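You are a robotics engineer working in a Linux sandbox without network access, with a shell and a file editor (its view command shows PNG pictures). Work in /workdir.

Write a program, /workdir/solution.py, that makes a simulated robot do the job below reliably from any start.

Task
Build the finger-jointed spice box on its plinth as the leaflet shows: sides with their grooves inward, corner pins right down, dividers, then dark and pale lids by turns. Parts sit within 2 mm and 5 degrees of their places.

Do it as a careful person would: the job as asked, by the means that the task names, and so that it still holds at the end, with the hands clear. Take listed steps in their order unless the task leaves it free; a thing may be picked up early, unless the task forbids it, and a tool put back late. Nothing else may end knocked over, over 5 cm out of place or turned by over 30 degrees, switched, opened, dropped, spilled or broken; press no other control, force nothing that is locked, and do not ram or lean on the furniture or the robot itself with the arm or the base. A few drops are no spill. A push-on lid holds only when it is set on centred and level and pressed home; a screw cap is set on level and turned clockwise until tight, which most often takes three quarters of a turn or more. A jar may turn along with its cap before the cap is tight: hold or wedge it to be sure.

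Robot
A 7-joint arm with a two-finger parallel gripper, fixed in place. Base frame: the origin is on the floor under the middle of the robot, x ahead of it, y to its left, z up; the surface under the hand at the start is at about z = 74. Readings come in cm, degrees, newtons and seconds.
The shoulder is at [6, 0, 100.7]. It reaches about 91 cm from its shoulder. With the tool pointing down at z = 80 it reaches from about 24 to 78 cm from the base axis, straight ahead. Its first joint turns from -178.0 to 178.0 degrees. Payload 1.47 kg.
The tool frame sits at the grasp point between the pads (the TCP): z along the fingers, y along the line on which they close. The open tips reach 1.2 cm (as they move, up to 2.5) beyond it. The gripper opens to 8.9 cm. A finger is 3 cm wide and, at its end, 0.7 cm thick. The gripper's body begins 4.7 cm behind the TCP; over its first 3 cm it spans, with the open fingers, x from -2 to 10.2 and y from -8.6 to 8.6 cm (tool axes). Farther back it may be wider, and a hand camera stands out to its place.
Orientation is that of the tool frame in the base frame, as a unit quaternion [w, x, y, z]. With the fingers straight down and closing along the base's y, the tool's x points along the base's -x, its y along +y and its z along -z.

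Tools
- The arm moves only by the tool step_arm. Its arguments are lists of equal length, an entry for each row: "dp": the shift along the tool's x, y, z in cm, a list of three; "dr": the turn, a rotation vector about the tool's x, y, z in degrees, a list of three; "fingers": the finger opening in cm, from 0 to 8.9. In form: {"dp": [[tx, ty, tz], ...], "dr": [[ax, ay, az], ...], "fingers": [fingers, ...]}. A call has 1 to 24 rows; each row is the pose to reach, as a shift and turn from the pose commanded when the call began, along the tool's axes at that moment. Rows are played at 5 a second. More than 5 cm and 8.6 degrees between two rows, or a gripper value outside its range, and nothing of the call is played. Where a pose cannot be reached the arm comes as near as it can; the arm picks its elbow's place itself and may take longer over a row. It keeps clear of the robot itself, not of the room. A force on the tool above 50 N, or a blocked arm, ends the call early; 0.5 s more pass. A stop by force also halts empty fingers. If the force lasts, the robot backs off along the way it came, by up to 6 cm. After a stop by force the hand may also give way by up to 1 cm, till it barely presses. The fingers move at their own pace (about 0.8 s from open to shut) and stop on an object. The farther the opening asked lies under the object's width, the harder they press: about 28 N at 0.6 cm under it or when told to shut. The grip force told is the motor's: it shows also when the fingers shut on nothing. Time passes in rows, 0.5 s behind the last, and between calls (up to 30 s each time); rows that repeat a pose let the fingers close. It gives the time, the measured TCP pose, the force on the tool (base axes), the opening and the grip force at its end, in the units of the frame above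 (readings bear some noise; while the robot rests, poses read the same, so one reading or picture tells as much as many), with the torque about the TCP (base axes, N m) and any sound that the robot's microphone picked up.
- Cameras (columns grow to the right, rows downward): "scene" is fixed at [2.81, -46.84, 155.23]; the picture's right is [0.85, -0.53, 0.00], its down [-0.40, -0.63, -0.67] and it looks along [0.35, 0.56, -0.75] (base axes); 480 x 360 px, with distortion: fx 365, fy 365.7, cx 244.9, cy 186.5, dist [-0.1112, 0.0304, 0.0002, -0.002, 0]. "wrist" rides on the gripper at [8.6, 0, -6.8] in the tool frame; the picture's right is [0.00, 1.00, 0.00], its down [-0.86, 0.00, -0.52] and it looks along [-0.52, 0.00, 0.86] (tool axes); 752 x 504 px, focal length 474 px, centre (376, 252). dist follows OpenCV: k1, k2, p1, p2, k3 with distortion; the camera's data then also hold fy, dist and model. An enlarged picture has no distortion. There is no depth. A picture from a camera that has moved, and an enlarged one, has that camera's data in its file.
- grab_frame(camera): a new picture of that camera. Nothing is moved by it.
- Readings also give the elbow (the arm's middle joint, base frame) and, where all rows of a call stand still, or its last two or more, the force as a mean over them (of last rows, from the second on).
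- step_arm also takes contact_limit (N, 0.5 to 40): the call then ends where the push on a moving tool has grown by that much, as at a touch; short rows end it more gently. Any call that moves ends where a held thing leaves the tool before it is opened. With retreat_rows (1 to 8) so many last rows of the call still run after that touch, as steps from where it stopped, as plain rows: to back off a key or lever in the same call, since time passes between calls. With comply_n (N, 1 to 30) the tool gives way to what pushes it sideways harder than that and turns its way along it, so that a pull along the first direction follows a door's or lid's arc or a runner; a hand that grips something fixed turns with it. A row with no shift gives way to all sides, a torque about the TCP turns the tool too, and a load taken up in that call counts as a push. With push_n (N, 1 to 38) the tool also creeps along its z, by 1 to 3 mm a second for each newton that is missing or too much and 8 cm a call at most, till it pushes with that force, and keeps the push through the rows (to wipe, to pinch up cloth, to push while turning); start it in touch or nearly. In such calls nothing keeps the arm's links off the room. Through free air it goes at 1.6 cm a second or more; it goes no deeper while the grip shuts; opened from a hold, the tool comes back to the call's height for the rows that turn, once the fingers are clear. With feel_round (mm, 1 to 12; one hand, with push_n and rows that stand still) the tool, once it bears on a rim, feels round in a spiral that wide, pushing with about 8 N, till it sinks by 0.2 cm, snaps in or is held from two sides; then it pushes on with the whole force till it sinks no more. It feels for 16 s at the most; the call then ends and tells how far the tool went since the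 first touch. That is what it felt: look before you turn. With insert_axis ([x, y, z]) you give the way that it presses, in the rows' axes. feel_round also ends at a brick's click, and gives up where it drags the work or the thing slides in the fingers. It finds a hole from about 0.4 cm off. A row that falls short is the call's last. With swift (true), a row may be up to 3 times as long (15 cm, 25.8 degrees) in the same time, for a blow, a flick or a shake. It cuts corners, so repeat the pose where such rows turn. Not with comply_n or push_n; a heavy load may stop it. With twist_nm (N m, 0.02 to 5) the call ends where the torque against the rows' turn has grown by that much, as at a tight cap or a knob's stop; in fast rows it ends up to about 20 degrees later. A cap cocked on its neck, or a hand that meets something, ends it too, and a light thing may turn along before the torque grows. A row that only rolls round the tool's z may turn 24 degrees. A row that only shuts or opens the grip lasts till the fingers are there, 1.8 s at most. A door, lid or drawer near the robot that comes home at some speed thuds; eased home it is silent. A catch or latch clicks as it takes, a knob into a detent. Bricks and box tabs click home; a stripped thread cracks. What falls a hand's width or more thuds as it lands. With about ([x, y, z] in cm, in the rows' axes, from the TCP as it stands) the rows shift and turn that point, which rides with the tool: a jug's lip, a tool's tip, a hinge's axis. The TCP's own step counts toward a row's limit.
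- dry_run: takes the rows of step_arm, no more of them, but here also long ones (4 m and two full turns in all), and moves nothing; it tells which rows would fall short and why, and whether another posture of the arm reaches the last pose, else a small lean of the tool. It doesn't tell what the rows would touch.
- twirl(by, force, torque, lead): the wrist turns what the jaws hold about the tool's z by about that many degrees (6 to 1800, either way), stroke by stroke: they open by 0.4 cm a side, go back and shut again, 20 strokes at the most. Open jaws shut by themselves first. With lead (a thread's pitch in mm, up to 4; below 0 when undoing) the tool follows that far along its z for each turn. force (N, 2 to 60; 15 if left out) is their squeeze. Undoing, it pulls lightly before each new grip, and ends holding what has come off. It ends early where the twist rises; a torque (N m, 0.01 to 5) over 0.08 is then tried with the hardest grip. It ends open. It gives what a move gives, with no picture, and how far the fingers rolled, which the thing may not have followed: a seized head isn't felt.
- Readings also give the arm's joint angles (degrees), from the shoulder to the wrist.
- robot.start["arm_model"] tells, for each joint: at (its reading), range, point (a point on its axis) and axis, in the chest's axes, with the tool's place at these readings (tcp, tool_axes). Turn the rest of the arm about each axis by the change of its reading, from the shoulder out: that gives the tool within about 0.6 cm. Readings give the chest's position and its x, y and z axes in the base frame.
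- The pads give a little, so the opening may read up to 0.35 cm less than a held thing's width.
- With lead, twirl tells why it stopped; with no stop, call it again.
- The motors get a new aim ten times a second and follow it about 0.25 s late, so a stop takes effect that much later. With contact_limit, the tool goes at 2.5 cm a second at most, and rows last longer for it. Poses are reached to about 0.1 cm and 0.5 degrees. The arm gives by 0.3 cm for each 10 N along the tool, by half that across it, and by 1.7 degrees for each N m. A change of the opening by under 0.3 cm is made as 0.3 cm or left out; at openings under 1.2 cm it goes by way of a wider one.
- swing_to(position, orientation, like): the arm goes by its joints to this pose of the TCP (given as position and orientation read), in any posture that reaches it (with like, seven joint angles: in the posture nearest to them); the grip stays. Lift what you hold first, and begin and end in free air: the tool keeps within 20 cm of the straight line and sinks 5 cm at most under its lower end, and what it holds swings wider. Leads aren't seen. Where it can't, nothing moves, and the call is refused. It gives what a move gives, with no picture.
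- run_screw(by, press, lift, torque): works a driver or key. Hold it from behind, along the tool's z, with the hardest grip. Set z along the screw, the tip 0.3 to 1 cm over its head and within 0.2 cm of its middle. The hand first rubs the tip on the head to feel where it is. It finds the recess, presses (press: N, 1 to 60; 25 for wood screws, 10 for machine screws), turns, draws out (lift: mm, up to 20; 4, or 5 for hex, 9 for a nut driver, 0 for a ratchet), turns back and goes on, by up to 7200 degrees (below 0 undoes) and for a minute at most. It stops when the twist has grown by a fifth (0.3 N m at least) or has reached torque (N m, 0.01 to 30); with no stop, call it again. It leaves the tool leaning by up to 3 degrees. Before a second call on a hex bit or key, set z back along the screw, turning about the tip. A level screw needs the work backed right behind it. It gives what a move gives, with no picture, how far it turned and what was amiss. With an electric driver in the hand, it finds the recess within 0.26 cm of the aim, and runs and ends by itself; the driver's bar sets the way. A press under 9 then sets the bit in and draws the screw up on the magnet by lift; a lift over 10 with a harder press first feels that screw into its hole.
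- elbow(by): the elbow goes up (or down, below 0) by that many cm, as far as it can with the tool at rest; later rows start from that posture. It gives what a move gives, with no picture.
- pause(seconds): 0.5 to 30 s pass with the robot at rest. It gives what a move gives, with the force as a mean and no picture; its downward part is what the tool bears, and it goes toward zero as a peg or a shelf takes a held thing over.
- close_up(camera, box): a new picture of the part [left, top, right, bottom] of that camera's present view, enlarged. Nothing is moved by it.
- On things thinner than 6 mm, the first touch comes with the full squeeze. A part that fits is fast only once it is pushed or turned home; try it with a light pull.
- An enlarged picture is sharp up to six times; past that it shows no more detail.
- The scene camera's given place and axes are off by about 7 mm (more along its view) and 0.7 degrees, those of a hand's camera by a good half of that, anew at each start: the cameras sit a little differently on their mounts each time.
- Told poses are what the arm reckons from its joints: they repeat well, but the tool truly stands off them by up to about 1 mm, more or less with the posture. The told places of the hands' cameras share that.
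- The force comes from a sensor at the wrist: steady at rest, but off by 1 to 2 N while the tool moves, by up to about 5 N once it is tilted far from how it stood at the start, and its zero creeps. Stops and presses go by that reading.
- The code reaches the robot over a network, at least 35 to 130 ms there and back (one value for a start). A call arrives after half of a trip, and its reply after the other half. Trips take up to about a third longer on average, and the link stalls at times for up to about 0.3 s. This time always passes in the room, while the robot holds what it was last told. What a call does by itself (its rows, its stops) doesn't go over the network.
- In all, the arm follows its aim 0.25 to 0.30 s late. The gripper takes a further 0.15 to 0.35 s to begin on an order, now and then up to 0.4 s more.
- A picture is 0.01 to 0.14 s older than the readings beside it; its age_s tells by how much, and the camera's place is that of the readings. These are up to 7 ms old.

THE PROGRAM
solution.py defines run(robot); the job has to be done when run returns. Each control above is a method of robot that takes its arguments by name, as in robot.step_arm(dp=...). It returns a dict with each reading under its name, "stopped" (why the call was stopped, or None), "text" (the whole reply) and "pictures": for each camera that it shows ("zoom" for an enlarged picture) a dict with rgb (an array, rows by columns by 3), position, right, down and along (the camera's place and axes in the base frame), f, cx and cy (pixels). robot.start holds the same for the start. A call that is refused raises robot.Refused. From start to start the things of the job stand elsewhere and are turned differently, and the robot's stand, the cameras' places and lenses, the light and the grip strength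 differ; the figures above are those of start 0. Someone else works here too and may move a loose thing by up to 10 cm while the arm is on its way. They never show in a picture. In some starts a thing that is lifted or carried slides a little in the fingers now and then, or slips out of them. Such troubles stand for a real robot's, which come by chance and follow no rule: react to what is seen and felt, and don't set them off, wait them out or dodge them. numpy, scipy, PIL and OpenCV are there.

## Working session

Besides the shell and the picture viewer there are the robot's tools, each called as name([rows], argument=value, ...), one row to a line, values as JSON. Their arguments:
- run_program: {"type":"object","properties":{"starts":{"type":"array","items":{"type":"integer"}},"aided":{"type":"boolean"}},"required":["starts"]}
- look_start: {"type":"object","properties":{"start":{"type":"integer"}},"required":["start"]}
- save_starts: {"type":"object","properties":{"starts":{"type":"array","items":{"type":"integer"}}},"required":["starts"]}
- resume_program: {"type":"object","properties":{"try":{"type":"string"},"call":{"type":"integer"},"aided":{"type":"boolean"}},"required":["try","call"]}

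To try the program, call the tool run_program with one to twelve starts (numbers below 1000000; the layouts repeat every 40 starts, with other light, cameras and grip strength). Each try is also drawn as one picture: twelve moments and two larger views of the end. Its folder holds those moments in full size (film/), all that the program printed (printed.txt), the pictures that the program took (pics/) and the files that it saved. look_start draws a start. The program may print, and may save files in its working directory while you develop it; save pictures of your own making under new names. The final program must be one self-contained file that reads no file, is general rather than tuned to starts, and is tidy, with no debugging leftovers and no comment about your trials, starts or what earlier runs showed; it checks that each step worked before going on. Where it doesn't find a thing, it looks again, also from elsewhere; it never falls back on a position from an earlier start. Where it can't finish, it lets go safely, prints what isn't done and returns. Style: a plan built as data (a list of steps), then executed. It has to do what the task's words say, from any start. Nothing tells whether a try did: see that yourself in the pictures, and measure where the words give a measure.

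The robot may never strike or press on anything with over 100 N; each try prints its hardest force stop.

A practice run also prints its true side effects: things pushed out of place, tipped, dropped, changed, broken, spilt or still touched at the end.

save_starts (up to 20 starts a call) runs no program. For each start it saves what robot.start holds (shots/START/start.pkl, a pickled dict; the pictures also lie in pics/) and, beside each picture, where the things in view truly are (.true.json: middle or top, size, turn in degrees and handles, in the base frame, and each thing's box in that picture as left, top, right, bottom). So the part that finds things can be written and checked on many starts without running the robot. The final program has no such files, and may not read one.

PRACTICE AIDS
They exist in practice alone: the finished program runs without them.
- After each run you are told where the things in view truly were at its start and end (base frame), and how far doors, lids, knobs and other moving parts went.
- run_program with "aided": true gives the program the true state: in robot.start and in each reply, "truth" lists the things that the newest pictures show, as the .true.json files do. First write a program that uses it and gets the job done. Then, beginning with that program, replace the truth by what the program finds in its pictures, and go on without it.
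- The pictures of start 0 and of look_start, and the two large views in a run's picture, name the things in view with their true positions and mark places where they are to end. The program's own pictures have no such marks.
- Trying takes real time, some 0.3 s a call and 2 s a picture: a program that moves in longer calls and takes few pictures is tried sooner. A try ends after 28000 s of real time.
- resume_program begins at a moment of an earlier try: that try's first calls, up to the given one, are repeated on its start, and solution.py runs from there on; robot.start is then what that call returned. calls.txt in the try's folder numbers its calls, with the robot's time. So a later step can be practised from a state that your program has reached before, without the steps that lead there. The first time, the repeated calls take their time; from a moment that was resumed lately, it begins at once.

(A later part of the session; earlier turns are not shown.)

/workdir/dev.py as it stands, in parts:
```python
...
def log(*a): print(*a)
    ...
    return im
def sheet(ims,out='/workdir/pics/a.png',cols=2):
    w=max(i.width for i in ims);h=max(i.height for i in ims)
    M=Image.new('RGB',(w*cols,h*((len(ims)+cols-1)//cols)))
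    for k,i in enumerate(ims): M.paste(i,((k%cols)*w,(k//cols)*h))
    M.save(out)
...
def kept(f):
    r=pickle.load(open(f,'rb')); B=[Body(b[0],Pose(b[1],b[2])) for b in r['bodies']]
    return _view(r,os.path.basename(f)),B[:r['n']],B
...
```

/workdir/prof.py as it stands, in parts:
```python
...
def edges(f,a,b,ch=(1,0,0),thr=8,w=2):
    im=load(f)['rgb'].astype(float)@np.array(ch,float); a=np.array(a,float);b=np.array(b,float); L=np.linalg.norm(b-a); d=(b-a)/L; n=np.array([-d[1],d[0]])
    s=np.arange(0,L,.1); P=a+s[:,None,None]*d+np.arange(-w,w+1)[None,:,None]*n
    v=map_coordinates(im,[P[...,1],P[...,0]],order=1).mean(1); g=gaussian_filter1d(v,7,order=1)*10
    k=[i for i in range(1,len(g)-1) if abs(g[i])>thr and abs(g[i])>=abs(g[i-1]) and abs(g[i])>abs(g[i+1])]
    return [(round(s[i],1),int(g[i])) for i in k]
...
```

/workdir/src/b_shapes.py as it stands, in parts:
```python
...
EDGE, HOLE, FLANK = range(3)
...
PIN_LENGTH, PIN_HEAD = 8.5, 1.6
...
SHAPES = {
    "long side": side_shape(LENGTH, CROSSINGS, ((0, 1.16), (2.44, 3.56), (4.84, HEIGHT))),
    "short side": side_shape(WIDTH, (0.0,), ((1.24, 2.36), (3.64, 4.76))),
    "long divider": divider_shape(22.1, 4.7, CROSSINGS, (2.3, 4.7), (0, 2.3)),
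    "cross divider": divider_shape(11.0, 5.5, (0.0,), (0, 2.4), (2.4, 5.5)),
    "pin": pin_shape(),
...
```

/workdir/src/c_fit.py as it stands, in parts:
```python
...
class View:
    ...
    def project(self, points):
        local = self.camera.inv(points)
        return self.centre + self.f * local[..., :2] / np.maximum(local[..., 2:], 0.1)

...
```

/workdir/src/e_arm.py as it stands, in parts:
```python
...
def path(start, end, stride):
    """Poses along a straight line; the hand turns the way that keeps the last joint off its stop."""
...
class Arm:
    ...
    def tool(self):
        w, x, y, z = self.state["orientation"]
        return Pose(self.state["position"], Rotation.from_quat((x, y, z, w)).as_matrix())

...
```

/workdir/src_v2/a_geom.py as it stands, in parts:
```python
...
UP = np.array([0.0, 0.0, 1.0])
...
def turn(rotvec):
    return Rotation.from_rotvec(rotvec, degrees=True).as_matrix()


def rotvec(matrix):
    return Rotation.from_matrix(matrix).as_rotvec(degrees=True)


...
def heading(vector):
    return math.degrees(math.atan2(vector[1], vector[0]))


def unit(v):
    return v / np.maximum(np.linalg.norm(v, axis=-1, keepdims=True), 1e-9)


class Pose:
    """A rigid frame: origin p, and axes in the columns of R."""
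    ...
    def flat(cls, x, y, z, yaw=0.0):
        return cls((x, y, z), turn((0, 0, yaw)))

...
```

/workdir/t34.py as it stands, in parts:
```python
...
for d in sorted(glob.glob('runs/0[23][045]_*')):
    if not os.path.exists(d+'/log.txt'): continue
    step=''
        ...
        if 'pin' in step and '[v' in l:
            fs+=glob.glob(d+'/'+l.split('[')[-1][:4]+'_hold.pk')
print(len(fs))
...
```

```bash
cd /workdir && cat > t35.py <<'E'
from dev import *
import time
fs=[]
for d in sorted(glob.glob('runs/0[123][0459]_*')):
    if not os.path.exists(d+'/log.txt') or int(d[5:8])<19: continue
    step=''
    for l in open(d+'/log.txt'):
        if l.startswith('=='): step=l
        if 'pin' in step and '[v' in l:
            fs+=glob.glob(d+'/'+l.split('[')[-1][:4]+'_hold.pk')
def pin_slip(pose, pads, view):
    rims = SHAPES["pin"].edges[SHAPES["pin"].edges[:, 13] == EDGE, :3]
    foot, head = view.project(pose([(0, 0, 0), (0, 0, PIN_LENGTH)]))
    way, steps = unit(head - foot), np.arange(-45, math.dist(foot, head) + 35, 0.25)
    colours = sum(view.colours(foot + np.outer(steps, way) + aside * way[::-1] * (1, -1)) for aside in (-1.5, 0, 1.5)) / 3
    blueness = np.log((colours[:, 2] + 8) / (colours[:, 0] + 8))
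    brass = np.cumsum(np.clip(np.median(blueness) + 0.3 - blueness, -0.2, 0.2))
    ends = steps[[brass.argmin(), brass.argmax()]]
    def misfit(slip):
        along = (view.project((pads @ slip @ pads.inv @ pose)(rims)) - foot) @ way
        return math.dist((along.min(), along.max()), ends)
    slip = min((Pose(-drop * UP, turn((0, tilt, 0))) for drop in np.arange(-0.2, 1.2, 0.05) for tilt in np.arange(-12, 12, 0.2)), key=misfit)
    return slip, misfit(slip), blueness
rows=[]
for f in fs:
    v,B,S=kept(f); part=B[0]; t=time.time()
    pads = Pose.flat(*v.tool((0, 0, 1.9)), heading(v.tool.R[:, 1]) - 90)
    slip,m,bl=pin_slip(part.pose,pads,v); rows.append(np.clip((bl[::2][:500]+1.5)*150,0,255)[None].repeat(8,0))
    print(f[5:22],'drop %.2f tilt %.1f misfit %.1f'%(-slip.p[2],rotvec(slip.R)[1],m),'%.1fs'%(time.time()-t),flush=True)
w=min(r.shape[1] for r in rows); Image.fromarray(np.vstack([r[:,:w] for r in rows]).astype(np.uint8)).resize((w*2,len(rows)*12)).save('pics/a.png')
E
export OMP_NUM_THREADS=1; python3 t35.py | paste - - 
```

```text
019_start44/v037_ drop -0.00 tilt -1.0 misfit 0.3 0.3s	019_start44/v038_ drop 0.05 tilt -1.0 misfit 0.1 0.3s
019_start44/v043_ drop 0.05 tilt -0.6 misfit 0.1 0.3s	019_start44/v044_ drop -0.00 tilt -0.4 misfit 0.7 0.3s
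019_start44/v049_ drop -0.00 tilt -2.0 misfit 0.4 0.3s	019_start44/v050_ drop -0.00 tilt -1.2 misfit 0.7 0.3s
019_start44/v055_ drop 0.05 tilt -0.4 misfit 0.5 0.3s	019_start44/v056_ drop -0.20 tilt 0.6 misfit 13.2 0.3s
019_start45/v035_ drop -0.00 tilt -1.2 misfit 0.4 0.3s	019_start45/v036_ drop -0.00 tilt -1.2 misfit 0.7 0.3s
019_start45/v041_ drop -0.20 tilt -0.8 misfit 13.9 0.3s	019_start45/v042_ drop -0.20 tilt 5.6 misfit 14.2 0.3s
019_start45/v047_ drop -0.00 tilt -1.2 misfit 0.2 0.3s	019_start45/v048_ drop -0.00 tilt -1.0 misfit 0.4 0.3s
019_start45/v053_ drop 0.05 tilt -1.0 misfit 0.3 0.2s	019_start45/v054_ drop -0.20 tilt 0.2 misfit 14.7 0.2s
019_start46/v035_ drop -0.00 tilt -1.0 misfit 0.2 0.2s	019_start46/v036_ drop 0.05 tilt -1.2 misfit 0.8 0.2s
019_start46/v041_ drop 0.05 tilt -0.4 misfit 0.1 0.2s	019_start46/v042_ drop -0.00 tilt -0.4 misfit 0.4 0.2s
019_start46/v047_ drop 0.10 tilt -1.4 misfit 0.2 0.2s	019_start46/v048_ drop 0.10 tilt -1.2 misfit 0.3 0.2s
019_start46/v053_ drop -0.10 tilt -0.2 misfit 0.4 0.2s	019_start46/v054_ drop -0.20 tilt 0.2 misfit 15.4 0.2s
019_start47/v035_ drop -0.00 tilt -2.2 misfit 0.5 0.2s	019_start47/v036_ drop -0.00 tilt -0.8 misfit 0.6 0.2s
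019_start47/v041_ drop 0.05 tilt -0.4 misfit 0.6 0.2s	019_start47/v042_ drop -0.10 tilt 0.2 misfit 0.5 0.2s
019_start47/v047_ drop 0.05 tilt -1.2 misfit 0.3 0.2s	019_start47/v048_ drop 0.05 tilt -1.0 misfit 0.6 0.3s
019_start47/v053_ drop -0.20 tilt 0.2 misfit 0.6 0.3s	019_start47/v054_ drop -0.20 tilt 0.4 misfit 14.9 0.3s
024_start56/v035_ drop -0.00 tilt -0.8 misfit 0.3 0.3s	024_start56/v040_ drop -0.20 tilt 0.4 misfit 4.3 0.3s
024_start56/v045_ drop 0.10 tilt -2.8 misfit 0.2 0.3s	024_start56/v050_ drop -0.20 tilt 0.8 misfit 16.4 0.2s
024_start57/v059_ drop -0.05 tilt -0.8 misfit 0.5 0.2s	024_start57/v064_ drop -0.10 tilt -0.2 misfit 0.1 0.2s
024_start57/v069_ drop -0.05 tilt -1.4 misfit 0.1 0.2s	024_start57/v074_ drop -0.20 tilt 0.6 misfit 15.3 0.2s
024_start58/v047_ drop 0.05 tilt -1.0 misfit 0.8 0.2s	024_start58/v052_ drop -0.20 tilt 0.2 misfit 7.6 0.2s
024_start58/v057_ drop -0.05 tilt -1.6 misfit 0.6 0.2s	024_start58/v062_ drop -0.20 tilt 0.2 misfit 16.4 0.2s
024_start59/v037_ drop -0.05 tilt -0.4 misfit 0.2 0.2s	024_start59/v042_ drop -0.05 tilt -0.2 misfit 0.7 0.2s
024_start59/v047_ drop -0.00 tilt -0.8 misfit 0.3 0.2s	024_start59/v052_ drop -0.20 tilt 0.2 misfit 9.8 0.2s
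025_start60/v047_ drop -0.00 tilt -0.6 misfit 0.2 0.2s	025_start60/v056_ drop -0.20 tilt 0.8 misfit 0.6 0.2s
025_start60/v061_ drop -0.00 tilt -1.2 misfit 0.7 0.2s	025_start60/v070_ drop -0.20 tilt -0.0 misfit 16.4 0.2s
025_start96/v043_ drop -0.00 tilt -0.8 misfit 0.2 0.2s	025_start96/v048_ drop 0.05 tilt 0.2 misfit 0.5 0.2s
025_start96/v053_ drop -0.00 tilt -2.0 misfit 0.4 0.3s	025_start96/v058_ drop -0.20 tilt 1.0 misfit 11.3 0.3s
030_start110/v035 drop -0.05 tilt -0.4 misfit 0.7 0.3s	030_start110/v040 drop -0.05 tilt 0.2 misfit 0.7 0.2s
030_start110/v045 drop -0.00 tilt -1.0 misfit 0.5 0.2s	030_start110/v046 drop -0.00 tilt -5.4 misfit 0.5 0.2s
030_start110/v047 drop -0.05 tilt -7.6 misfit 0.5 0.2s	030_start110/v052 drop 0.05 tilt -0.0 misfit 0.7 0.2s
030_start136/v042 drop -0.00 tilt -1.0 misfit 0.2 0.2s	030_start136/v052 drop -0.05 tilt -4.0 misfit 0.1 0.2s
030_start136/v053 drop -0.20 tilt -12.0 misfit 15.6 0.2s	030_start136/v058 drop 0.05 tilt -2.0 misfit 0.6 0.2s
030_start136/v063 drop -0.20 tilt 1.4 misfit 0.5 0.2s	
```

View /workdir/pics/a.png

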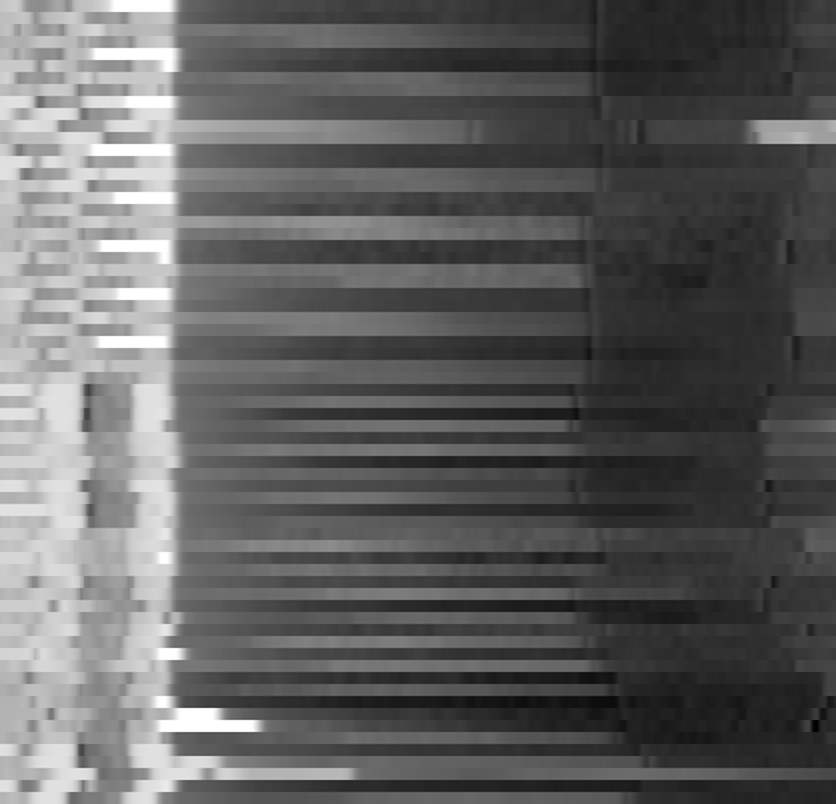

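```bash
cd /workdir && ls && wc -l src/* && cat src/h_*.py
```

```text
base.py
build.py
dev.py
devtail.py
droptest.py
e1.py
e2.py
ed.py
entrytest.py
forcedrag.py
inject.py
lg.sh
mont.py
o0.txt
o1.txt
o8.txt
o9.txt
one.py
pics
pk.py
prof.py
resumetail.py
runs
shots
show.py
solution.py
solution_final_backup.py
spreadtest.py
src
src_v1
src_v2
start0
summ.py
t1.py
t10.py
t11.py
t12.py
t13.py
t14.py
t15.py
t16.py
t17.py
t18.py
t19.py
t2.py
t20.py
t21.py
t22.py
t23.py
t24.py
t25.py
t26.py
t27.py
t28.py
t29.py
t3.py
t30.py
t31.py
t32.py
t32b.py
t33.py
t34.py
t35.py
t4.py
t5.py
t6.py
t7.py
t8.py
t9.py
tdump.py
tiptest.py
tracktest.py
two.py
   81 src/a_geom.py
  232 src/b_shapes.py
  229 src/c_fit.py
  221 src/d_find.py
  144 src/e_arm.py
  163 src/f_grasp.py
  241 src/g_survey.py
  405 src/h_job.py
 1716 total


# ---------------------------------------------------------------- doing it

NUDGES = [(0, 0, 0), (0, 0.09, 0), (0, -0.09, 0), (0.15, 0, 0), (-0.15, 0, 0), (0, 0, 0.6), (0, 0, -0.6), (0, 0, 0)]
SLACK = 0.12                # how far a side may stand out from its seat in the end
EASE = 0.04                 # the sides stand this far out, till the pins draw them in
REGRIP = 6.0                # the cost of putting a part down to take it anew
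PATIENCE = 12               # how many troubles a step may bring


class Builder(Survey):
    def __init__(self, robot):
        super().__init__(robot)
        self.placed = {}                    # the part of each step that is done
        self.grasp = self.origin = None     # how the part in hand is held, and where it was taken
        self.tried = []                     # the tool poses that this step has gone for

    # ------------------------------------------------------------ choosing

    def efforts(self, part, pose, grasps):
        """For each grasp, its effort on a part at this pose, and the twin of the pose at which that is least."""
        obstacles, poses = self.obstacles(part), twins(part.kind, pose)
        table = np.array([[grasp.effort(twin, obstacles) + 4 * sum(map((twin @ grasp.pose).is_near, self.tried))
                           for grasp in grasps] for twin in poses])
        return table.min(0), [poses[k] for k in table.argmin(0)]

    def free_stands(self, kind):
        return [stand for stand in self.stands[kind] if all(stand is not part.stand for part in self.loose)]

    def upright_rests(self, kind):
        return [stand.pose @ Pose.flat(0, 0, 0, yaw) for stand in self.free_stands(kind) for yaw in (0, 180)]

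    def rests(self, part):
        """The poses in which a part can be put down: upright in a stand, on end in a slot, or flat on the rack."""
        kind, poses = part.kind, self.upright_rests(part.kind)
        racks = sorted(self.stands["long side"] + self.stands["short side"], key=lambda stand: math.dist(stand.pose.p, SHOULDER))[1:3]
        if kind.endswith("lid"):
            poses += [pose for rack in racks for pose in on_end(kind, rack)]
        elif kind != "pin":
            poses += [pose for slot in self.free_stands(kind) for pose in on_end(kind, slot)]
            poses += [pose for rack in racks for pose in laid_flat(kind, rack) if self.room_for(part, pose) > 0]
        return poses

    def room_for(self, part, pose):
        """How far a part at that pose would be from the other things, once it is just off the ground."""
        return clearance(pose(surface(part.shape.corners[[0, -1]], 0.4)) + 0.3 * UP, self.obstacles(part))

    def choose(self, step):
        """The next move for a step. A part that has strayed comes first, if it can be taken."""
        parts = [part for part in self.loose if part.kind == step.kind]
        if not parts:
            raise Trouble(f"no {step.kind} is to be seen")
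        best = min((self.easiest(part, step) for part in parts),
                   key=lambda move: (move.cost >= HOPELESS, bool(move.part.stand), move.cost))
        log("choice", round(best.cost, 1), best.final, ps(best.pose), "grasp", ps(best.grasp.pose), best.grasp.width, "goal", ps(best.goal))  #D
        return best

    def easiest(self, part, step):
        """The easiest move of this part: to its seat, or to a rest on the way there."""
        grasps, lift = seating_grasps(step.kind), max(HANDLING[step.kind].lowest, 0) * UP
        seating, seats = self.efforts(part, (self.home @ step.seat).shifted(lift), grasps)
        seating += [grasp.cost for grasp in grasps]
        costs, poses = self.efforts(part, part.pose, grasps)
        k = np.argmin(costs + seating)
        direct = Move(costs[k] + seating[k], part, poses[k], grasps[k], self.home.inv @ seats[k].shifted(-lift), True)
        if part.stand or direct.cost < 2 * REGRIP:
            return direct
        return min(direct, self.detour(part, seating), key=lambda move: move.cost)

    def detour(self, part, seating):
        """The first move of the easiest way by rests to a grasp that can seat the part."""
        rests, grasps = self.rests(part), all_grasps(part.kind)
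        costs, poses = zip(*(self.efforts(part, pose, grasps) for pose in [part.pose] + rests))
        hops = np.array(costs)[:, None] + np.array(costs[1:]) + [grasp.cost + REGRIP for grasp in grasps]
        left = np.array([(self.efforts(part, rest, seating_grasps(part.kind))[0] + seating).min() for rest in rests])
        for _ in range(2):
            left = np.minimum(left, (hops[1:].min(2) + left).min(1))
        total = hops[0] + left[:, None]
        rest, k = np.unravel_index(total.argmin(), total.shape)
        return Move(total[rest, k], part, poses[0][k], grasps[k], poses[1 + rest][k], False)

    # ------------------------------------------------------------ picking up and putting down

    def take(self, part, grasp):
        """Closes the fingers on a part, looking at it twice on the way."""
        arm, back = self.arm, Pose(-STAND_OFF * UP)
        arm.opening = grasp.width + 3.0
        self.travel(part.pose @ grasp.pose @ back @ Pose((-4, 0, 0)))
        arm.swing(arm.aim)
        views = [arm.look()]
        self.sight(part, views, (14, 8, 5, 3, 2))
        arm.opening = grasp.width + PLAY
        arm.move(self.raised(part.pose @ grasp.pose @ back), part.pose @ grasp.pose @ back)
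        if not self.sight(part, views + [arm.look()], (4, 3, 2)) and part.stand:
            self.lose(part)
            raise Trouble(f"the {part.kind} has been moved")
        arm.move(part.pose @ grasp.pose @ back)
        if part.stand:
            part.stand.pose = part.pose
        self.lose(part)
        if arm.feel(part.pose @ grasp.pose, 0.5, 4.0) and math.dist(arm.aim.p, part.pose(grasp.pose.p)) > 0.3:
            raise Trouble(f"the fingers met something at the {part.kind}")
        arm.grip(0.0)
        log("  gripped", arm.width, arm.state["grip_force"], arm.force)  #D
        if abs(arm.width - grasp.width) > 0.3:
            raise Trouble(f"the fingers missed the {part.kind}")
        view = arm.look()
        keep(view, "gripped", [part], self.scene)  #D
        shift, tilt = view.tool.offset_from(part.pose @ grasp.pose)
        self.hold = (grasp.pose @ Pose(shift * (1, 0, 1), turn(tilt * (0, 1, 0)))).inv       # the pads square it up
        self.part, self.grasp, self.origin, part.stand = self.lost.pop(), grasp, part.pose, None

    def let_go(self):
        """Opens the fingers and draws them back. The part counts as lost till it has been checked."""
        arm, part = self.arm, self.part
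        part.pose, self.part = arm.tool @ self.hold, None
        self.lose(part)
        arm.grip(self.grasp.width + PLAY)
        arm.move(arm.aim @ Pose(-STAND_OFF * UP), stride=1.5)

    def put_down(self, pose):
        """Lowers the part till it rests, feeling for the mouth of its stand. Returns whether it went in."""
        arm, lift = self.arm, 3.5
        across = pose.R[:, self.part.shape.size.argmin()] * (1, 1, 0)
        self.travel(pose @ self.hold.inv)
        for aside in (0, 0.1, -0.1, 0.2, -0.2, 0.3, -0.3, 0.4, -0.4, 0.55, -0.55):
            tool = (pose @ self.hold.inv).shifted(aside * across)
            arm.move(tool.shifted((lift + 0.4) * UP))
            arm.feel(tool.shifted(-0.8 * UP), 0.12, 2.5)
            lift = arm.tool.p[2] - tool.p[2]
            log("  put down", aside, lift, arm.force, arm.width)  #D
            if lift < 0.9:
                return True
        return False

    def put_back(self):
        """Frees the hand of a part that could not be put in, upright in a stand if it can."""
        def effort(pose):
            return self.grasp.effort(pose, self.obstacles()) + 5 * (pose is self.origin)

        self.put_down(min(self.upright_rests(self.part.kind) + [self.origin], key=effort))
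        self.let_go()

    def pushes(self, part):
        """The ways to push a part along or across itself with the edges of the fingers: cost, tool pose and shift."""
        obstacles, corners = self.obstacles(part), part.pose(part.shape.corners)
        room, edge = min(self.room_for(part, part.pose), 0) - 0.05, max(self.home.inv(part.middle)[1], WIDTH)
        for way in (unit(sign * axis * (1, 1, 0)) for axis in part.pose.R.T if abs(axis[2]) < 0.8 for sign in (1, -1)):
            ahead = (corners - part.middle) @ way
            x, y, _ = part.middle + (ahead.min() - 2.0) * way
            behind = part.pose.inv @ Pose.flat(x, y, corners[np.argsort(ahead)[:4], 2].mean() + 0.4, heading(way))
            pushers = list(Ridge(behind, 0.0, 0.5).grasps(part.shape, range(-45, 46, 15), (0, 180), (0,)))
            worst = np.zeros(len(pushers))
            for far in np.arange(0, 9.1, 1.5):
                there = part.pose.shifted(far * way)
                worst = np.maximum(worst, [pusher.effort(there, obstacles, 6.0) + pusher.cost for pusher in pushers])
                if worst.min() >= HOPELESS or self.room_for(part, there) < room or self.home.inv(part.middle + far * way)[1] > edge:
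                    break
                then = self.efforts(part, there, all_grasps(part.kind))[0].min() if far else HOPELESS
                yield worst.min() + far + then, part.pose @ pushers[worst.argmin()].pose, (far + 1.0) * way

    def shove(self, part):
        """Pushes a part that cannot be taken as it lies to where there is room round it."""
        cost, tool, shift = min(self.pushes(part), key=lambda push: push[0], default=(HOPELESS, None, None))
        log("  shove", cost, tool and ps(tool), shift)  #D
        self.lose(part)
        if part.stand or cost >= HOPELESS:
            raise Trouble(f"the {part.kind} cannot be taken as it lies")
        arm = self.arm
        arm.opening = 0.0
        self.travel(tool)
        arm.swing(arm.aim)
        arm.move(tool.shifted(3.0 * UP))
        arm.feel(tool, 0.3, 3.0)
        arm.feel(tool.shifted(shift), 0.3, 8.0)
        log("  shoved", arm.tool.p - tool.p, arm.force)  #D
        part.pose = part.pose.shifted(arm.tool.p - tool.p)
        arm.move(arm.aim.shifted(2.0 * (UP - unit(shift))), stride=1.5)
        self.rise()

    # ------------------------------------------------------------ putting in

    def measure_hold(self):
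        """Measures the part in the fingers, which may have slid down, and the box in one picture."""
        view, part = self.arm.look(), self.part
        part.pose, freedom = view.tool @ self.hold, HANDLING[part.kind].freedom
        if freedom:
            pads = Pose.flat(*view.tool((0, 0, 1.5)), heading(view.tool.R[:, 1]) - 90)
            firm = refit(part, pads, freedom, [view], self.scene, (6, 3, 2))
            slid = refit(part, pads, freedom, [view], self.scene, (4, 2), HANDLING[part.kind].slips)
            part.pose = (slid if slid[0] > firm[0] + 0.15 else firm)[1]
            part.pose = refit(part, pads, freedom, [view], self.scene, (5, 3, 2))[1]
            log("  hold", round(firm[0], 2), round(slid[0], 2), *part.pose.offset_from(view.tool @ self.hold))  #D
            self.hold = view.tool.inv @ part.pose
        self.plinth.put(self.home)
        fit({self.plinth: (0.08, 0.08, 0, 0, 0, 0.1)}, [view], self.scene + [part], (5, 3, 2))
        shift, tilt = self.plinth.pose.offset_from(self.home)
        log("  box", shift[:2], tilt[2])  #D
        keep(view, "hold", [part, self.plinth] + self.plinth.riders, self.scene)  #D
        self.plinth.put(self.home @ Pose(shift / 2, turn(tilt / 2)))      # the arm and the camera err about alike

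    def tool_for(self, seat, lift=0.0):
        return (self.plinth.pose @ seat @ self.hold.inv).shifted(lift * UP)

    def height_over(self, seat):
        return self.arm.tool.p[2] - self.tool_for(seat).p[2]

    def lined_up(self, kind, seat):
        """The seat, shifted and turned as far as the parts that guide its two ends stand off theirs."""
        length, offsets = SHAPES[kind].size[0], np.zeros((2, 3))
        ends = seat(np.outer((0.5, -0.5), (length, 0, 0))) * (1, 1, 0) + HEIGHT * UP
        for offset, end, name in zip(offsets, ends, HANDLING[kind].guides):
            guide = min((step for step in self.placed if step.kind == name), key=lambda step: math.dist(step.seat.p, end))
            offset += seat.R.T @ ((self.plinth.pose.inv @ self.placed[guide].pose @ guide.seat.inv)(end) - end)
        x, y, _ = offsets.mean(0)
        log("  lined up", *offsets)  #D
        return seat @ Pose.flat(x, y, 0, math.degrees((offsets[0, 1] - offsets[1, 1]) / length) * (kind != "pin"))

    def slide_in(self, seat):
        """Stands a side on the edge of the ledge and slides it inward, its fingers between the others'."""
        arm = self.arm
        seat = seat @ Pose((seat.inv(self.lined_up(self.part.kind, seat).p)[0], -EASE, 0))
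        if self.part.distance_from(self.home @ seat) < WALL + 1:
            self.measure_hold()
            arm.feel(self.tool_for(seat, self.height_over(seat)), 0.12, 8.0)
            return
        outside = seat @ Pose((0, -WALL - 0.25, 0))
        self.travel(self.tool_for(outside))
        for lift in (HEIGHT + 1.5, 1.5):
            self.measure_hold()
            arm.move(self.tool_for(outside, self.height_over(outside)))
            if arm.feel(self.tool_for(outside, lift), 0.5):
                raise Trouble("the side met something on its way down")
        self.measure_hold()
        touched = arm.feel(self.tool_for(outside, -0.5), 0.1, 3.0)
        lift = self.height_over(outside) - 0.08
        log("  ledge", touched, lift, arm.force, "aim-tool", arm.aim.p - arm.tool.p)  #D
        if not touched or lift > 1.2:
            raise Trouble("the side does not stand on the ledge")
        arm.move(self.tool_for(outside, lift))
        touched = arm.feel(self.tool_for(seat, lift), 0.12, 8.0)
        log("  slid", touched, arm.force, arm.tool.p - self.tool_for(seat).p)  #D
        if np.linalg.norm(arm.tool.p - self.tool_for(seat, lift).p) > 0.3:
            arm.move(self.tool_for(outside, lift + 0.1), stride=0.4)
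            raise Trouble("the side does not slide in")

    def enters(self, mouth, handling):
        """Lowers the part a little way in. Returns whether it went in freely."""
        arm, lifts = self.arm, handling.entry + np.linspace(1.2, -1.0, handling.probes + 1)
        arm.move(self.tool_for(mouth, lifts[0]))
        free = arm.force[2]
        return not any(arm.feel(self.tool_for(mouth, lift), 0.12, max(handling.touch, 3.5)) or arm.force[2] - free > handling.touch
                       for lift in lifts[1:])

    def lower_in(self, seat):
        """Enters a part where the sides truly stand, and lowers it toward the place where it belongs."""
        arm, handling = self.arm, HANDLING[self.part.kind]
        mouth, near = self.lined_up(self.part.kind, seat), max(min(handling.entry - 1.0, 1.2), handling.lowest)
        self.travel(self.tool_for(mouth))
        for x, y, yaw in NUDGES:
            top, foot = (pose @ Pose.flat(x, y, 0, yaw) for pose in (mouth, seat))
            arm.move(self.tool_for(top, handling.entry + 1.8), stride=2.0)
            self.measure_hold()
            if self.enters(top, handling) and not arm.feel(self.tool_for(foot, near), 0.25, max(handling.touch, 8.0)):
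                arm.feel(self.tool_for(foot, handling.lowest), 0.1, max(handling.touch, 3.0))
            log("  lowered", (x, y, yaw), self.height_over(seat), arm.force, arm.state["wrist_torque"], "aim-tool", arm.aim.p - arm.tool.p)  #D
            if self.height_over(seat) < handling.home:
                return
        raise Trouble(f"the {self.part.kind} does not go in")

    def pressed_home(self, part):
        """Presses on a part with the shut fingers, hard only if need be. Returns whether it is then right down."""
        arm, handling = self.arm, HANDLING[part.kind]
        tool = Pose(part.pose(part.shape.size * UP) + finger_tip(0) * UP, pointing(heading(arm.aim.R[:, 1]) - 90))
        over = tool.shifted(UP * (max(handling.lowest, 0) + 1.3))
        arm.move(arm.aim.shifted(UP * max(over.p[2] - arm.aim.p[2], 0)), over)
        arm.grip(0.0)
        for limit in (2.5, 6.0, 14.0):
            touched = arm.feel(tool.shifted(handling.pressed * UP), 0.1, limit)
            log("  pressed", limit, touched, arm.aim.p[2] - tool.p[2], arm.tool.p[2] - tool.p[2], arm.force)  #D
            if not touched or arm.aim.p[2] - tool.p[2] < 0.12:
                break
        return -0.4 < arm.aim.p[2] - tool.p[2] < 0.2

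    @property
    def sides(self):
        return {step: part for step, part in self.placed.items() if step.kind.endswith("side")}

    def inspect(self):
        """Measures where the sides truly stand. One that is off its seat and not yet pinned is done again."""
        view, sides = self.view_from_above(), self.sides
        self.plinth.put(self.datum)
        for side in reversed(sides.values()):
            side.pose = refit(side, side.pose, (0.5, 0.5, 0, 0, 0, 2), [view], self.scene, (8, 5, 3, 2))[1]
        support = fit({side: (0.1, 0.1, 0, 0, 0, 0.3) for side in sides.values()}, [view], self.scene, (3, 2))
        log("  inspect", *[f"{(self.datum.inv(sides[s].pose.p) - s.seat.p)[:2]}{support[sides[s]]:.1f}" for s in PLAN if s in sides])  #D
        keep(view, "inspect", [self.plinth] + self.plinth.riders, self.scene)  #D
        for step, side in sides.items():
            if len(sides) == len(self.placed) and (support[side] < 0.6 or side.distance_from(self.datum @ step.seat) > 0.35):
                self.lose(self.placed.pop(step))
        if len(sides) > len(self.sides):
            raise Trouble("a side stands off its place")

    def square_up(self):
        """Where the work has spread the sides, pushes them back, low down, with the edge of the shut fingers."""
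        arm = self.arm
        for _ in range(6):
            inward = {step: (self.datum @ step.seat).inv(side.pose.p)[1] for step, side in self.sides.items()}
            step = min(inward, key=inward.get)
            if inward[step] > -SLACK:
                return
            seat = self.home @ step.seat
            place = seat((0, -(WALL + FINGER) / 2 + 0.03, 2.2 + finger_tip(0)))
            tool = min((Pose(place, pointing(seat.yaw + yaw)) for yaw in (90, -90)), key=lambda pose: abs(bearing(pose) - 180))
            beside, arm.opening = tool.shifted(-0.8 * seat.R[:, 1]), 0.0
            self.travel(beside)
            if not arm.feel(beside, 0.5, 4.0):
                arm.feel(tool, 0.08, 6.0)
                log("  pushed", step.name, arm.tool.p - tool.p, arm.force)  #D
                arm.move(beside)
            self.rise()
            self.inspect()

    # ------------------------------------------------------------ the steps

    def advance(self, step):
        """Moves a part for this step once: to its seat, or to a rest where it can be taken better."""
        if self.part:
            self.put_back()
        if self.lost:
            while self.lost:
                self.find_again(self.lost[0])
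            self.inspect()
        self.search([step.kind])
        move = self.choose(step)
        if move.cost >= HOPELESS:
            self.shove(move.part)
            return
        part, goal = move.part, self.home @ move.goal if move.final else move.goal
        part.pose = move.pose
        self.tried += [move.pose @ move.grasp.pose, goal @ move.grasp.pose]
        self.take(part, move.grasp)
        if not move.final:
            if not self.put_down(goal):
                raise Trouble(f"the {step.kind} does not go into its stand")
            self.let_go()
            return
        getattr(self, step.method)(move.goal)
        self.let_go()
        part.pose = self.plinth.pose @ step.seat
        if step.method == "lower_in" and not self.pressed_home(part):
            raise Trouble(f"the {step.kind} is not right down")
        self.placed[step] = part
        self.plinth.riders.append(self.lost.pop())
        self.tried.clear()
        for stray in [other for other in self.loose if not other.stand]:        # it may have leant on this one
            self.lose(stray)
        self.inspect()

    def recover(self):
        """Gets clear after a trouble. A part that has left the fingers is likeliest to be right under them."""
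        arm, part = self.arm, self.part
        arm.wait(1.5)
        if part and arm.width < self.grasp.width - 0.3:
            log("DROPPED", part.kind, arm.tool.p, "in box frame", self.home.inv(arm.tool.p))  #D
            pose = arm.tool @ self.hold
            part.pose, self.part = pose.shifted(UP * (self.bench + 0.4 - pose(part.shape.corners)[:, 2].min())), None
            self.lose(part)
            del self.tried[-2:]
        elif not part and arm.opening == 0:
            arm.grip(arm.width + PLAY)
        self.rise()

    def build(self):
        """Works through the plan. Returns the steps that are not done."""
        moves = Counter()
        while (steps := [step for step in PLAN if step not in self.placed]) and moves[steps[0]] < PATIENCE:
            log("==", steps[0].name, self.arm.state["t"])  #D
            dump(self)  #D
            moves[steps[0]] += 1
            try:
                self.advance(steps[0])
            except Trouble as trouble:
                print(f"{steps[0].name}: {trouble}")
                log("TROUBLE", trouble)  #D
                with suppress(Trouble):
                    self.recover()
        return steps


def run(robot):
    builder, undone = Builder(robot), PLAN
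    try:
        builder.calibrate()
        builder.search(HANDLING)
        undone = builder.build()
        if builder.part:
            builder.put_back()
        if not undone:
            builder.square_up()
        builder.rise()
    except Trouble as trouble:
        print(trouble)
    print("not done: " + ", ".join(step.name for step in undone) if undone else "the box is built")
```

```bash
cd /workdir && cat src/g_*.py
```

```text
# ---------------------------------------------------------------- the plan

@dataclass(eq=False)
class Step:
    name: str
    kind: str
    seat: Pose              # in the plinth's frame: x to the robot's left, y toward the robot
    method: str             # the method of Builder that puts the part there


PLAN = [
    Step("far long side", "long side", Pose.flat(0, -CORNER[1], 0, 0), "slide_in"),
    Step("near long side", "long side", Pose.flat(0, CORNER[1], 0, 180), "slide_in"),
    Step("left short side", "short side", Pose.flat(CORNER[0], 0, 0, 90), "slide_in"),
    Step("right short side", "short side", Pose.flat(-CORNER[0], 0, 0, -90), "slide_in"),
    *(Step(f"corner pin {n}", "pin", Pose.flat(x, y, HEIGHT + PIN_HEAD - PIN_LENGTH), "lower_in")
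      for n, (x, y) in enumerate(CORNERS, 1)),
    Step("long divider", "long divider", Pose.flat(0, 0, FLOOR), "lower_in"),
    *(Step(f"cross divider {n}", "cross divider", Pose.flat(x, 0, FLOOR, 90), "lower_in")
      for n, x in enumerate((0.0, BAY, -BAY), 1)),
    *(Step(f"{kind} on bay {n}", kind, Pose.flat((2.5 - n) * BAY, 0, HEIGHT - LID_PLUG, 90), "lower_in")
      for n, kind in enumerate(("dark lid", "pale lid") * 2, 1)),
]


# ---------------------------------------------------------------- knowing where things are

OVERVIEW, CLOSE = 48.0, 30.0        # how far off the camera is to search and to measure
HEADROOM = 2.0                      # how high things are carried over others
SEARCH_PLACES = [(34, 0), (-28, 4), (-28, -12), (-20, 12), (34, 8), (-38, -18), (0, 4), (24, -10), (-42, 4), (44, -4)]


class Survey:
    """What is known of the workplace, and the looking that keeps it true."""

    def __init__(self, robot):
        self.arm = Arm(robot)
        self.bench = 74.0
        self.plinth = None                  # its riders are the parts in the box
        self.home = self.datum = None       # the plinth's pose, and what that reads as from straight above
        self.fixtures = [Body("robot", Pose(SHOULDER))]
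        self.stands = {kind: [] for kind in HANDLING}
        self.loose = []                     # the parts that are waiting, where they were seen
        self.lost = []                      # the parts that have to be found again, where they are likeliest
        self.part = self.hold = None        # the part in hand, and its pose in the tool's frame

    @property
    def scene(self):
        stands = [stand for each in self.stands.values() for stand in each if stand.kind != "mat"]
        return [self.plinth] + self.plinth.riders + self.fixtures + stands + self.loose

    def obstacles(self, but=None):
        return [body for body in self.scene if body is not but] + [Body("bench", Pose(self.bench * UP))]

    # ------------------------------------------------------------ moving about

    def raised(self, tool):
        """The tool's pose, lifted till the hand and what it holds are over all parts."""
        tops = [body.pose(body.shape.corners)[:, 2].max() for body in self.loose + self.lost + self.plinth.riders]
        points = np.vstack(hand_points(WIDE_OPEN / 2) + ((self.hold(self.part.shape.corners),) if self.part else ()))
        lift = max(tops + [self.bench + 9.5]) + HEADROOM - tool(points)[:, 2].min()
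        return within_reach(tool.shifted(UP * max(lift, 0)), 0.5)

    def rise(self):
        pose = self.raised(self.arm.aim)
        if pose.p[2] > self.arm.aim.p[2] + 0.1:
            self.arm.move(pose, stride=3.0)

    def travel(self, goal):
        """Goes to the nearest free pose over goal, passing in front of the leaflet."""
        def in_front(pose):
            return [pose.shifted(-self.home.R[:, 1] * y) for y in [self.home.inv(pose.p)[1]] if y < -2]

        def go():
            self.rise()
            end = self.raised(goal)
            self.arm.play([self.raised(pose) for pose in self.arm.route([*in_front(self.arm.aim), *in_front(end), end], 4.2)])

        try:
            go()
        except OutOfReach:
            self.unwind()
            go()

    def unwind(self):
        """Draws the hand up and in, and swings the arm back into its usual posture."""
        arm = self.arm
        log("  UNWIND", arm.state["joint angles"])  #D
        with suppress(OutOfReach):
            arm.move(arm.aim.shifted(8 * (UP + unit(SHOULDER - arm.aim.p))))
        upright = Pose(arm.aim.p, pointing(heading(SHOULDER - arm.aim.p)))
        arm.swing(within_reach(self.raised(upright).shifted(6 * UP), 3))

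    def viewpoint(self, at, distance, yaw, lean=PLUMB):
        """The tool pose from which the camera looks at a point."""
        seat, axes = self.arm.seat, pointing(yaw, lean)
        return Pose(at - axes @ (seat.p + distance * seat.R[:, 2]), axes)

    def overview(self, at, yaw):
        arm = self.arm
        arm.opening = WIDE_OPEN
        with suppress(OutOfReach):
            arm.move(within_reach(arm.aim.shifted(UP * max(self.bench + OVERVIEW - 11 - arm.aim.p[2], 0)), 2))
        arm.swing(within_reach(self.viewpoint((at[0], at[1], self.bench), OVERVIEW, yaw), 3))
        return arm.look()

    def view_from_above(self):
        """A view of the box that is always taken in the same posture."""
        pose = self.viewpoint(self.home((0, 1.5, HEIGHT)), 25, self.home.yaw + 90)
        self.arm.opening = WIDE_OPEN
        self.travel(pose)
        self.arm.swing(pose)
        return self.arm.look()

    def views_around(self, at):
        """Three views of a point, from directions that are as far apart as the room allows."""
        poses = [self.viewpoint(at, CLOSE, yaw, lean) for yaw in range(0, 360, 20) for lean in (0, -15, -45, -60)]
        hand, obstacles = Grasp(Pose(), WIDE_OPEN - PLAY, 0), self.obstacles()
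        costs = np.array([hand.effort(pose, obstacles, 0) for pose in poses])
        ways, chosen = np.array([pose.R @ self.arm.seat.R[:, 2] for pose in poses]), [-UP]
        views = []
        for _ in range(3):
            best = np.argmax(np.linalg.norm(ways[:, None] - chosen, axis=2).min(1) - costs / 40)
            if costs[best] < HOPELESS:
                chosen.append(ways[best])
                with suppress(OutOfReach):
                    self.travel(poses[best])
                    self.arm.swing(self.arm.aim)
                views.append(self.arm.look())
        return views

    # ------------------------------------------------------------ the plinth and the leaflet

    def find_plinth(self):
        self.arm.look()
        for azimuth in (35, 0, 70, -35, 105, -70):
            view = self.overview(SHOULDER + turn((0, 0, azimuth)) @ (46, 0, 0), azimuth + 180)
            for hint in spot(view, self.bench + LEDGE, LOOKS["plinth"][0].patches, np.arange(0, 180, 6), 1):
                view = self.overview(hint.p, heading(SHOULDER - hint.p))
                for plinth in sightings("plinth", view, self.bench, [], 1):
                    plinth.pose = plinth.pose @ Pose.flat(0, 0, 0, 180 * (plinth.pose.inv(SHOULDER)[1] < 0))
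                    self.plinth = plinth
                    return view
        raise Trouble("the plinth is nowhere to be seen")

    def find_leaflet(self):
        plinth = self.plinth.pose
        for aside in (0, 12, -12):
            view = self.overview(plinth((aside, -12, 0)), plinth.yaw + 90)
            for pose in spot(view, self.bench, LEAFLET_FOOT, plinth.yaw + np.arange(-24, 25, 2), 1):
                self.fixtures[1:] = [Body("leaflet", pose)]
                return view
        raise Trouble("the leaflet is nowhere to be seen")

    def calibrate(self):
        """Measures the plinth from all round, and with it how the camera truly sits on the hand."""
        for farther in (0, 3, 6):
            self.arm.mount.pose = Pose()
            views = [self.find_plinth(), self.find_leaflet()]
            plinth = self.plinth.pose
            for yaw, lean, distance in ((90, PLUMB, 26), (0, 0, 26), (180, 0, 26), (180, PLUMB, 26), (90, -5, 24)):
                self.arm.move(within_reach(self.viewpoint(plinth.p, distance + farther, plinth.yaw + yaw, lean), 0.5))
                views.append(self.arm.look())
            support = fit_mount(self.arm.mount, self.plinth, views)
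            log("calibrated", ps(self.plinth.pose), ps(self.arm.mount.pose), support)  #D
            if support > 0.8:
                break
        else:
            raise Trouble("the plinth could not be measured")
        self.home, self.bench = self.plinth.pose, self.plinth.pose.p[2] - LEDGE
        fit({self.plinth: (0.2, 0.2, 0.2, 0, 0, 0.3)}, [self.view_from_above()], (), (5, 3, 2, 2))
        self.datum = self.plinth.pose

    # ------------------------------------------------------------ the parts

    def wanted(self):
        """How many parts of each kind are yet to be found."""
        return Counter(step.kind for step in PLAN) - Counter(body.kind for body in self.loose + self.plinth.riders)

    def search(self, kinds):
        """Looks over the bench till all parts of these kinds are found: first as they stand, then in any attitude."""
        for thorough, (x, y) in itertools.product((False, True), SEARCH_PLACES):
            if not any(self.wanted()[kind] for kind in kinds):
                break
            view = self.overview(self.home((x, y, 0)), self.home.yaw + 90)
            keep(view, "search", [], self.scene)  #D
            for kind, count in self.wanted().items():
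                if thorough:
                    self.examine(kind, view, view.camera.p)
                    continue
                for part in sightings(kind, view, self.bench, self.scene, count):
                    if kind.endswith("side"):
                        face_grooves(part, view)
                    self.loose.append(part)
                    self.stands[kind].append(part.stand)
                    log("found", part.kind, part.pose.p, round(part.pose.yaw, 1))  #D

    def find_again(self, part):
        """Looks for a part round the place where it was last. It is forgotten if it is not there."""
        for aside in ((0, 0, 0), (8, 8, 0), (-8, 8, 0)):
            at = part.middle + self.home.R @ aside
            if self.examine(part.kind, self.overview(at, heading(SHOULDER - at)), part.middle, part.pose):
                break
        self.lost.remove(part)

    def examine(self, kind, top, near, likely=None):
        """Looks all round the patches of a part's colour in the view top, till one proves to be the part."""
        shape = SHAPES[kind]
        material, least = shape.box_material[0], 0.3 if kind == "pin" else 2.0
        clue = Clues(top, material, self.scene)
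        lines = list(zip(clue.patches(self.bench, least), clue.patches(self.bench + 9, least)))
        lines = sorted(lines, key=lambda line: np.linalg.norm(line[0] - near))[:2]
        if likely:
            lines.insert(bool(lines and np.linalg.norm((lines[0][0] - near)[:2]) < 12), (near - 2 * UP, near + 6 * UP))
        for low, high in lines:
            at = 0.75 * low + 0.25 * high
            views = [top] + self.views_around(at + UP * max(near[2] - at[2], 0) * bool(likely))
            keep_all(views, "examine", kind, (low, high), likely, self)  #D
            part = identify(kind, views, self.scene, Body("bench", Pose(self.bench * UP)), (low, high), likely)
            if part:
                log("found again", kind, ps(part.pose))  #D
                self.loose.append(part)
                return True
        return False

    def sight(self, part, views, reaches):
        """Measures a loose part anew. Returns whether it is still there."""
        support, pose = refit(part, Pose(part.middle), (0.3, 0.3, 0.1, 0.3, 0.3, 1), views, self.scene, reaches)
        log("  sight", round(support, 2), *pose.offset_from(part.pose))  #D
        if support > PROOF.get(part.kind, 0.65):
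            part.pose = pose
        keep(views[-1], "sight", [part], self.scene)  #D
        return part.pose is pose

    def lose(self, part):
        for group in (self.loose, self.plinth.riders):
            if part in group:
                group.remove(part)
        self.lost.append(part)
```

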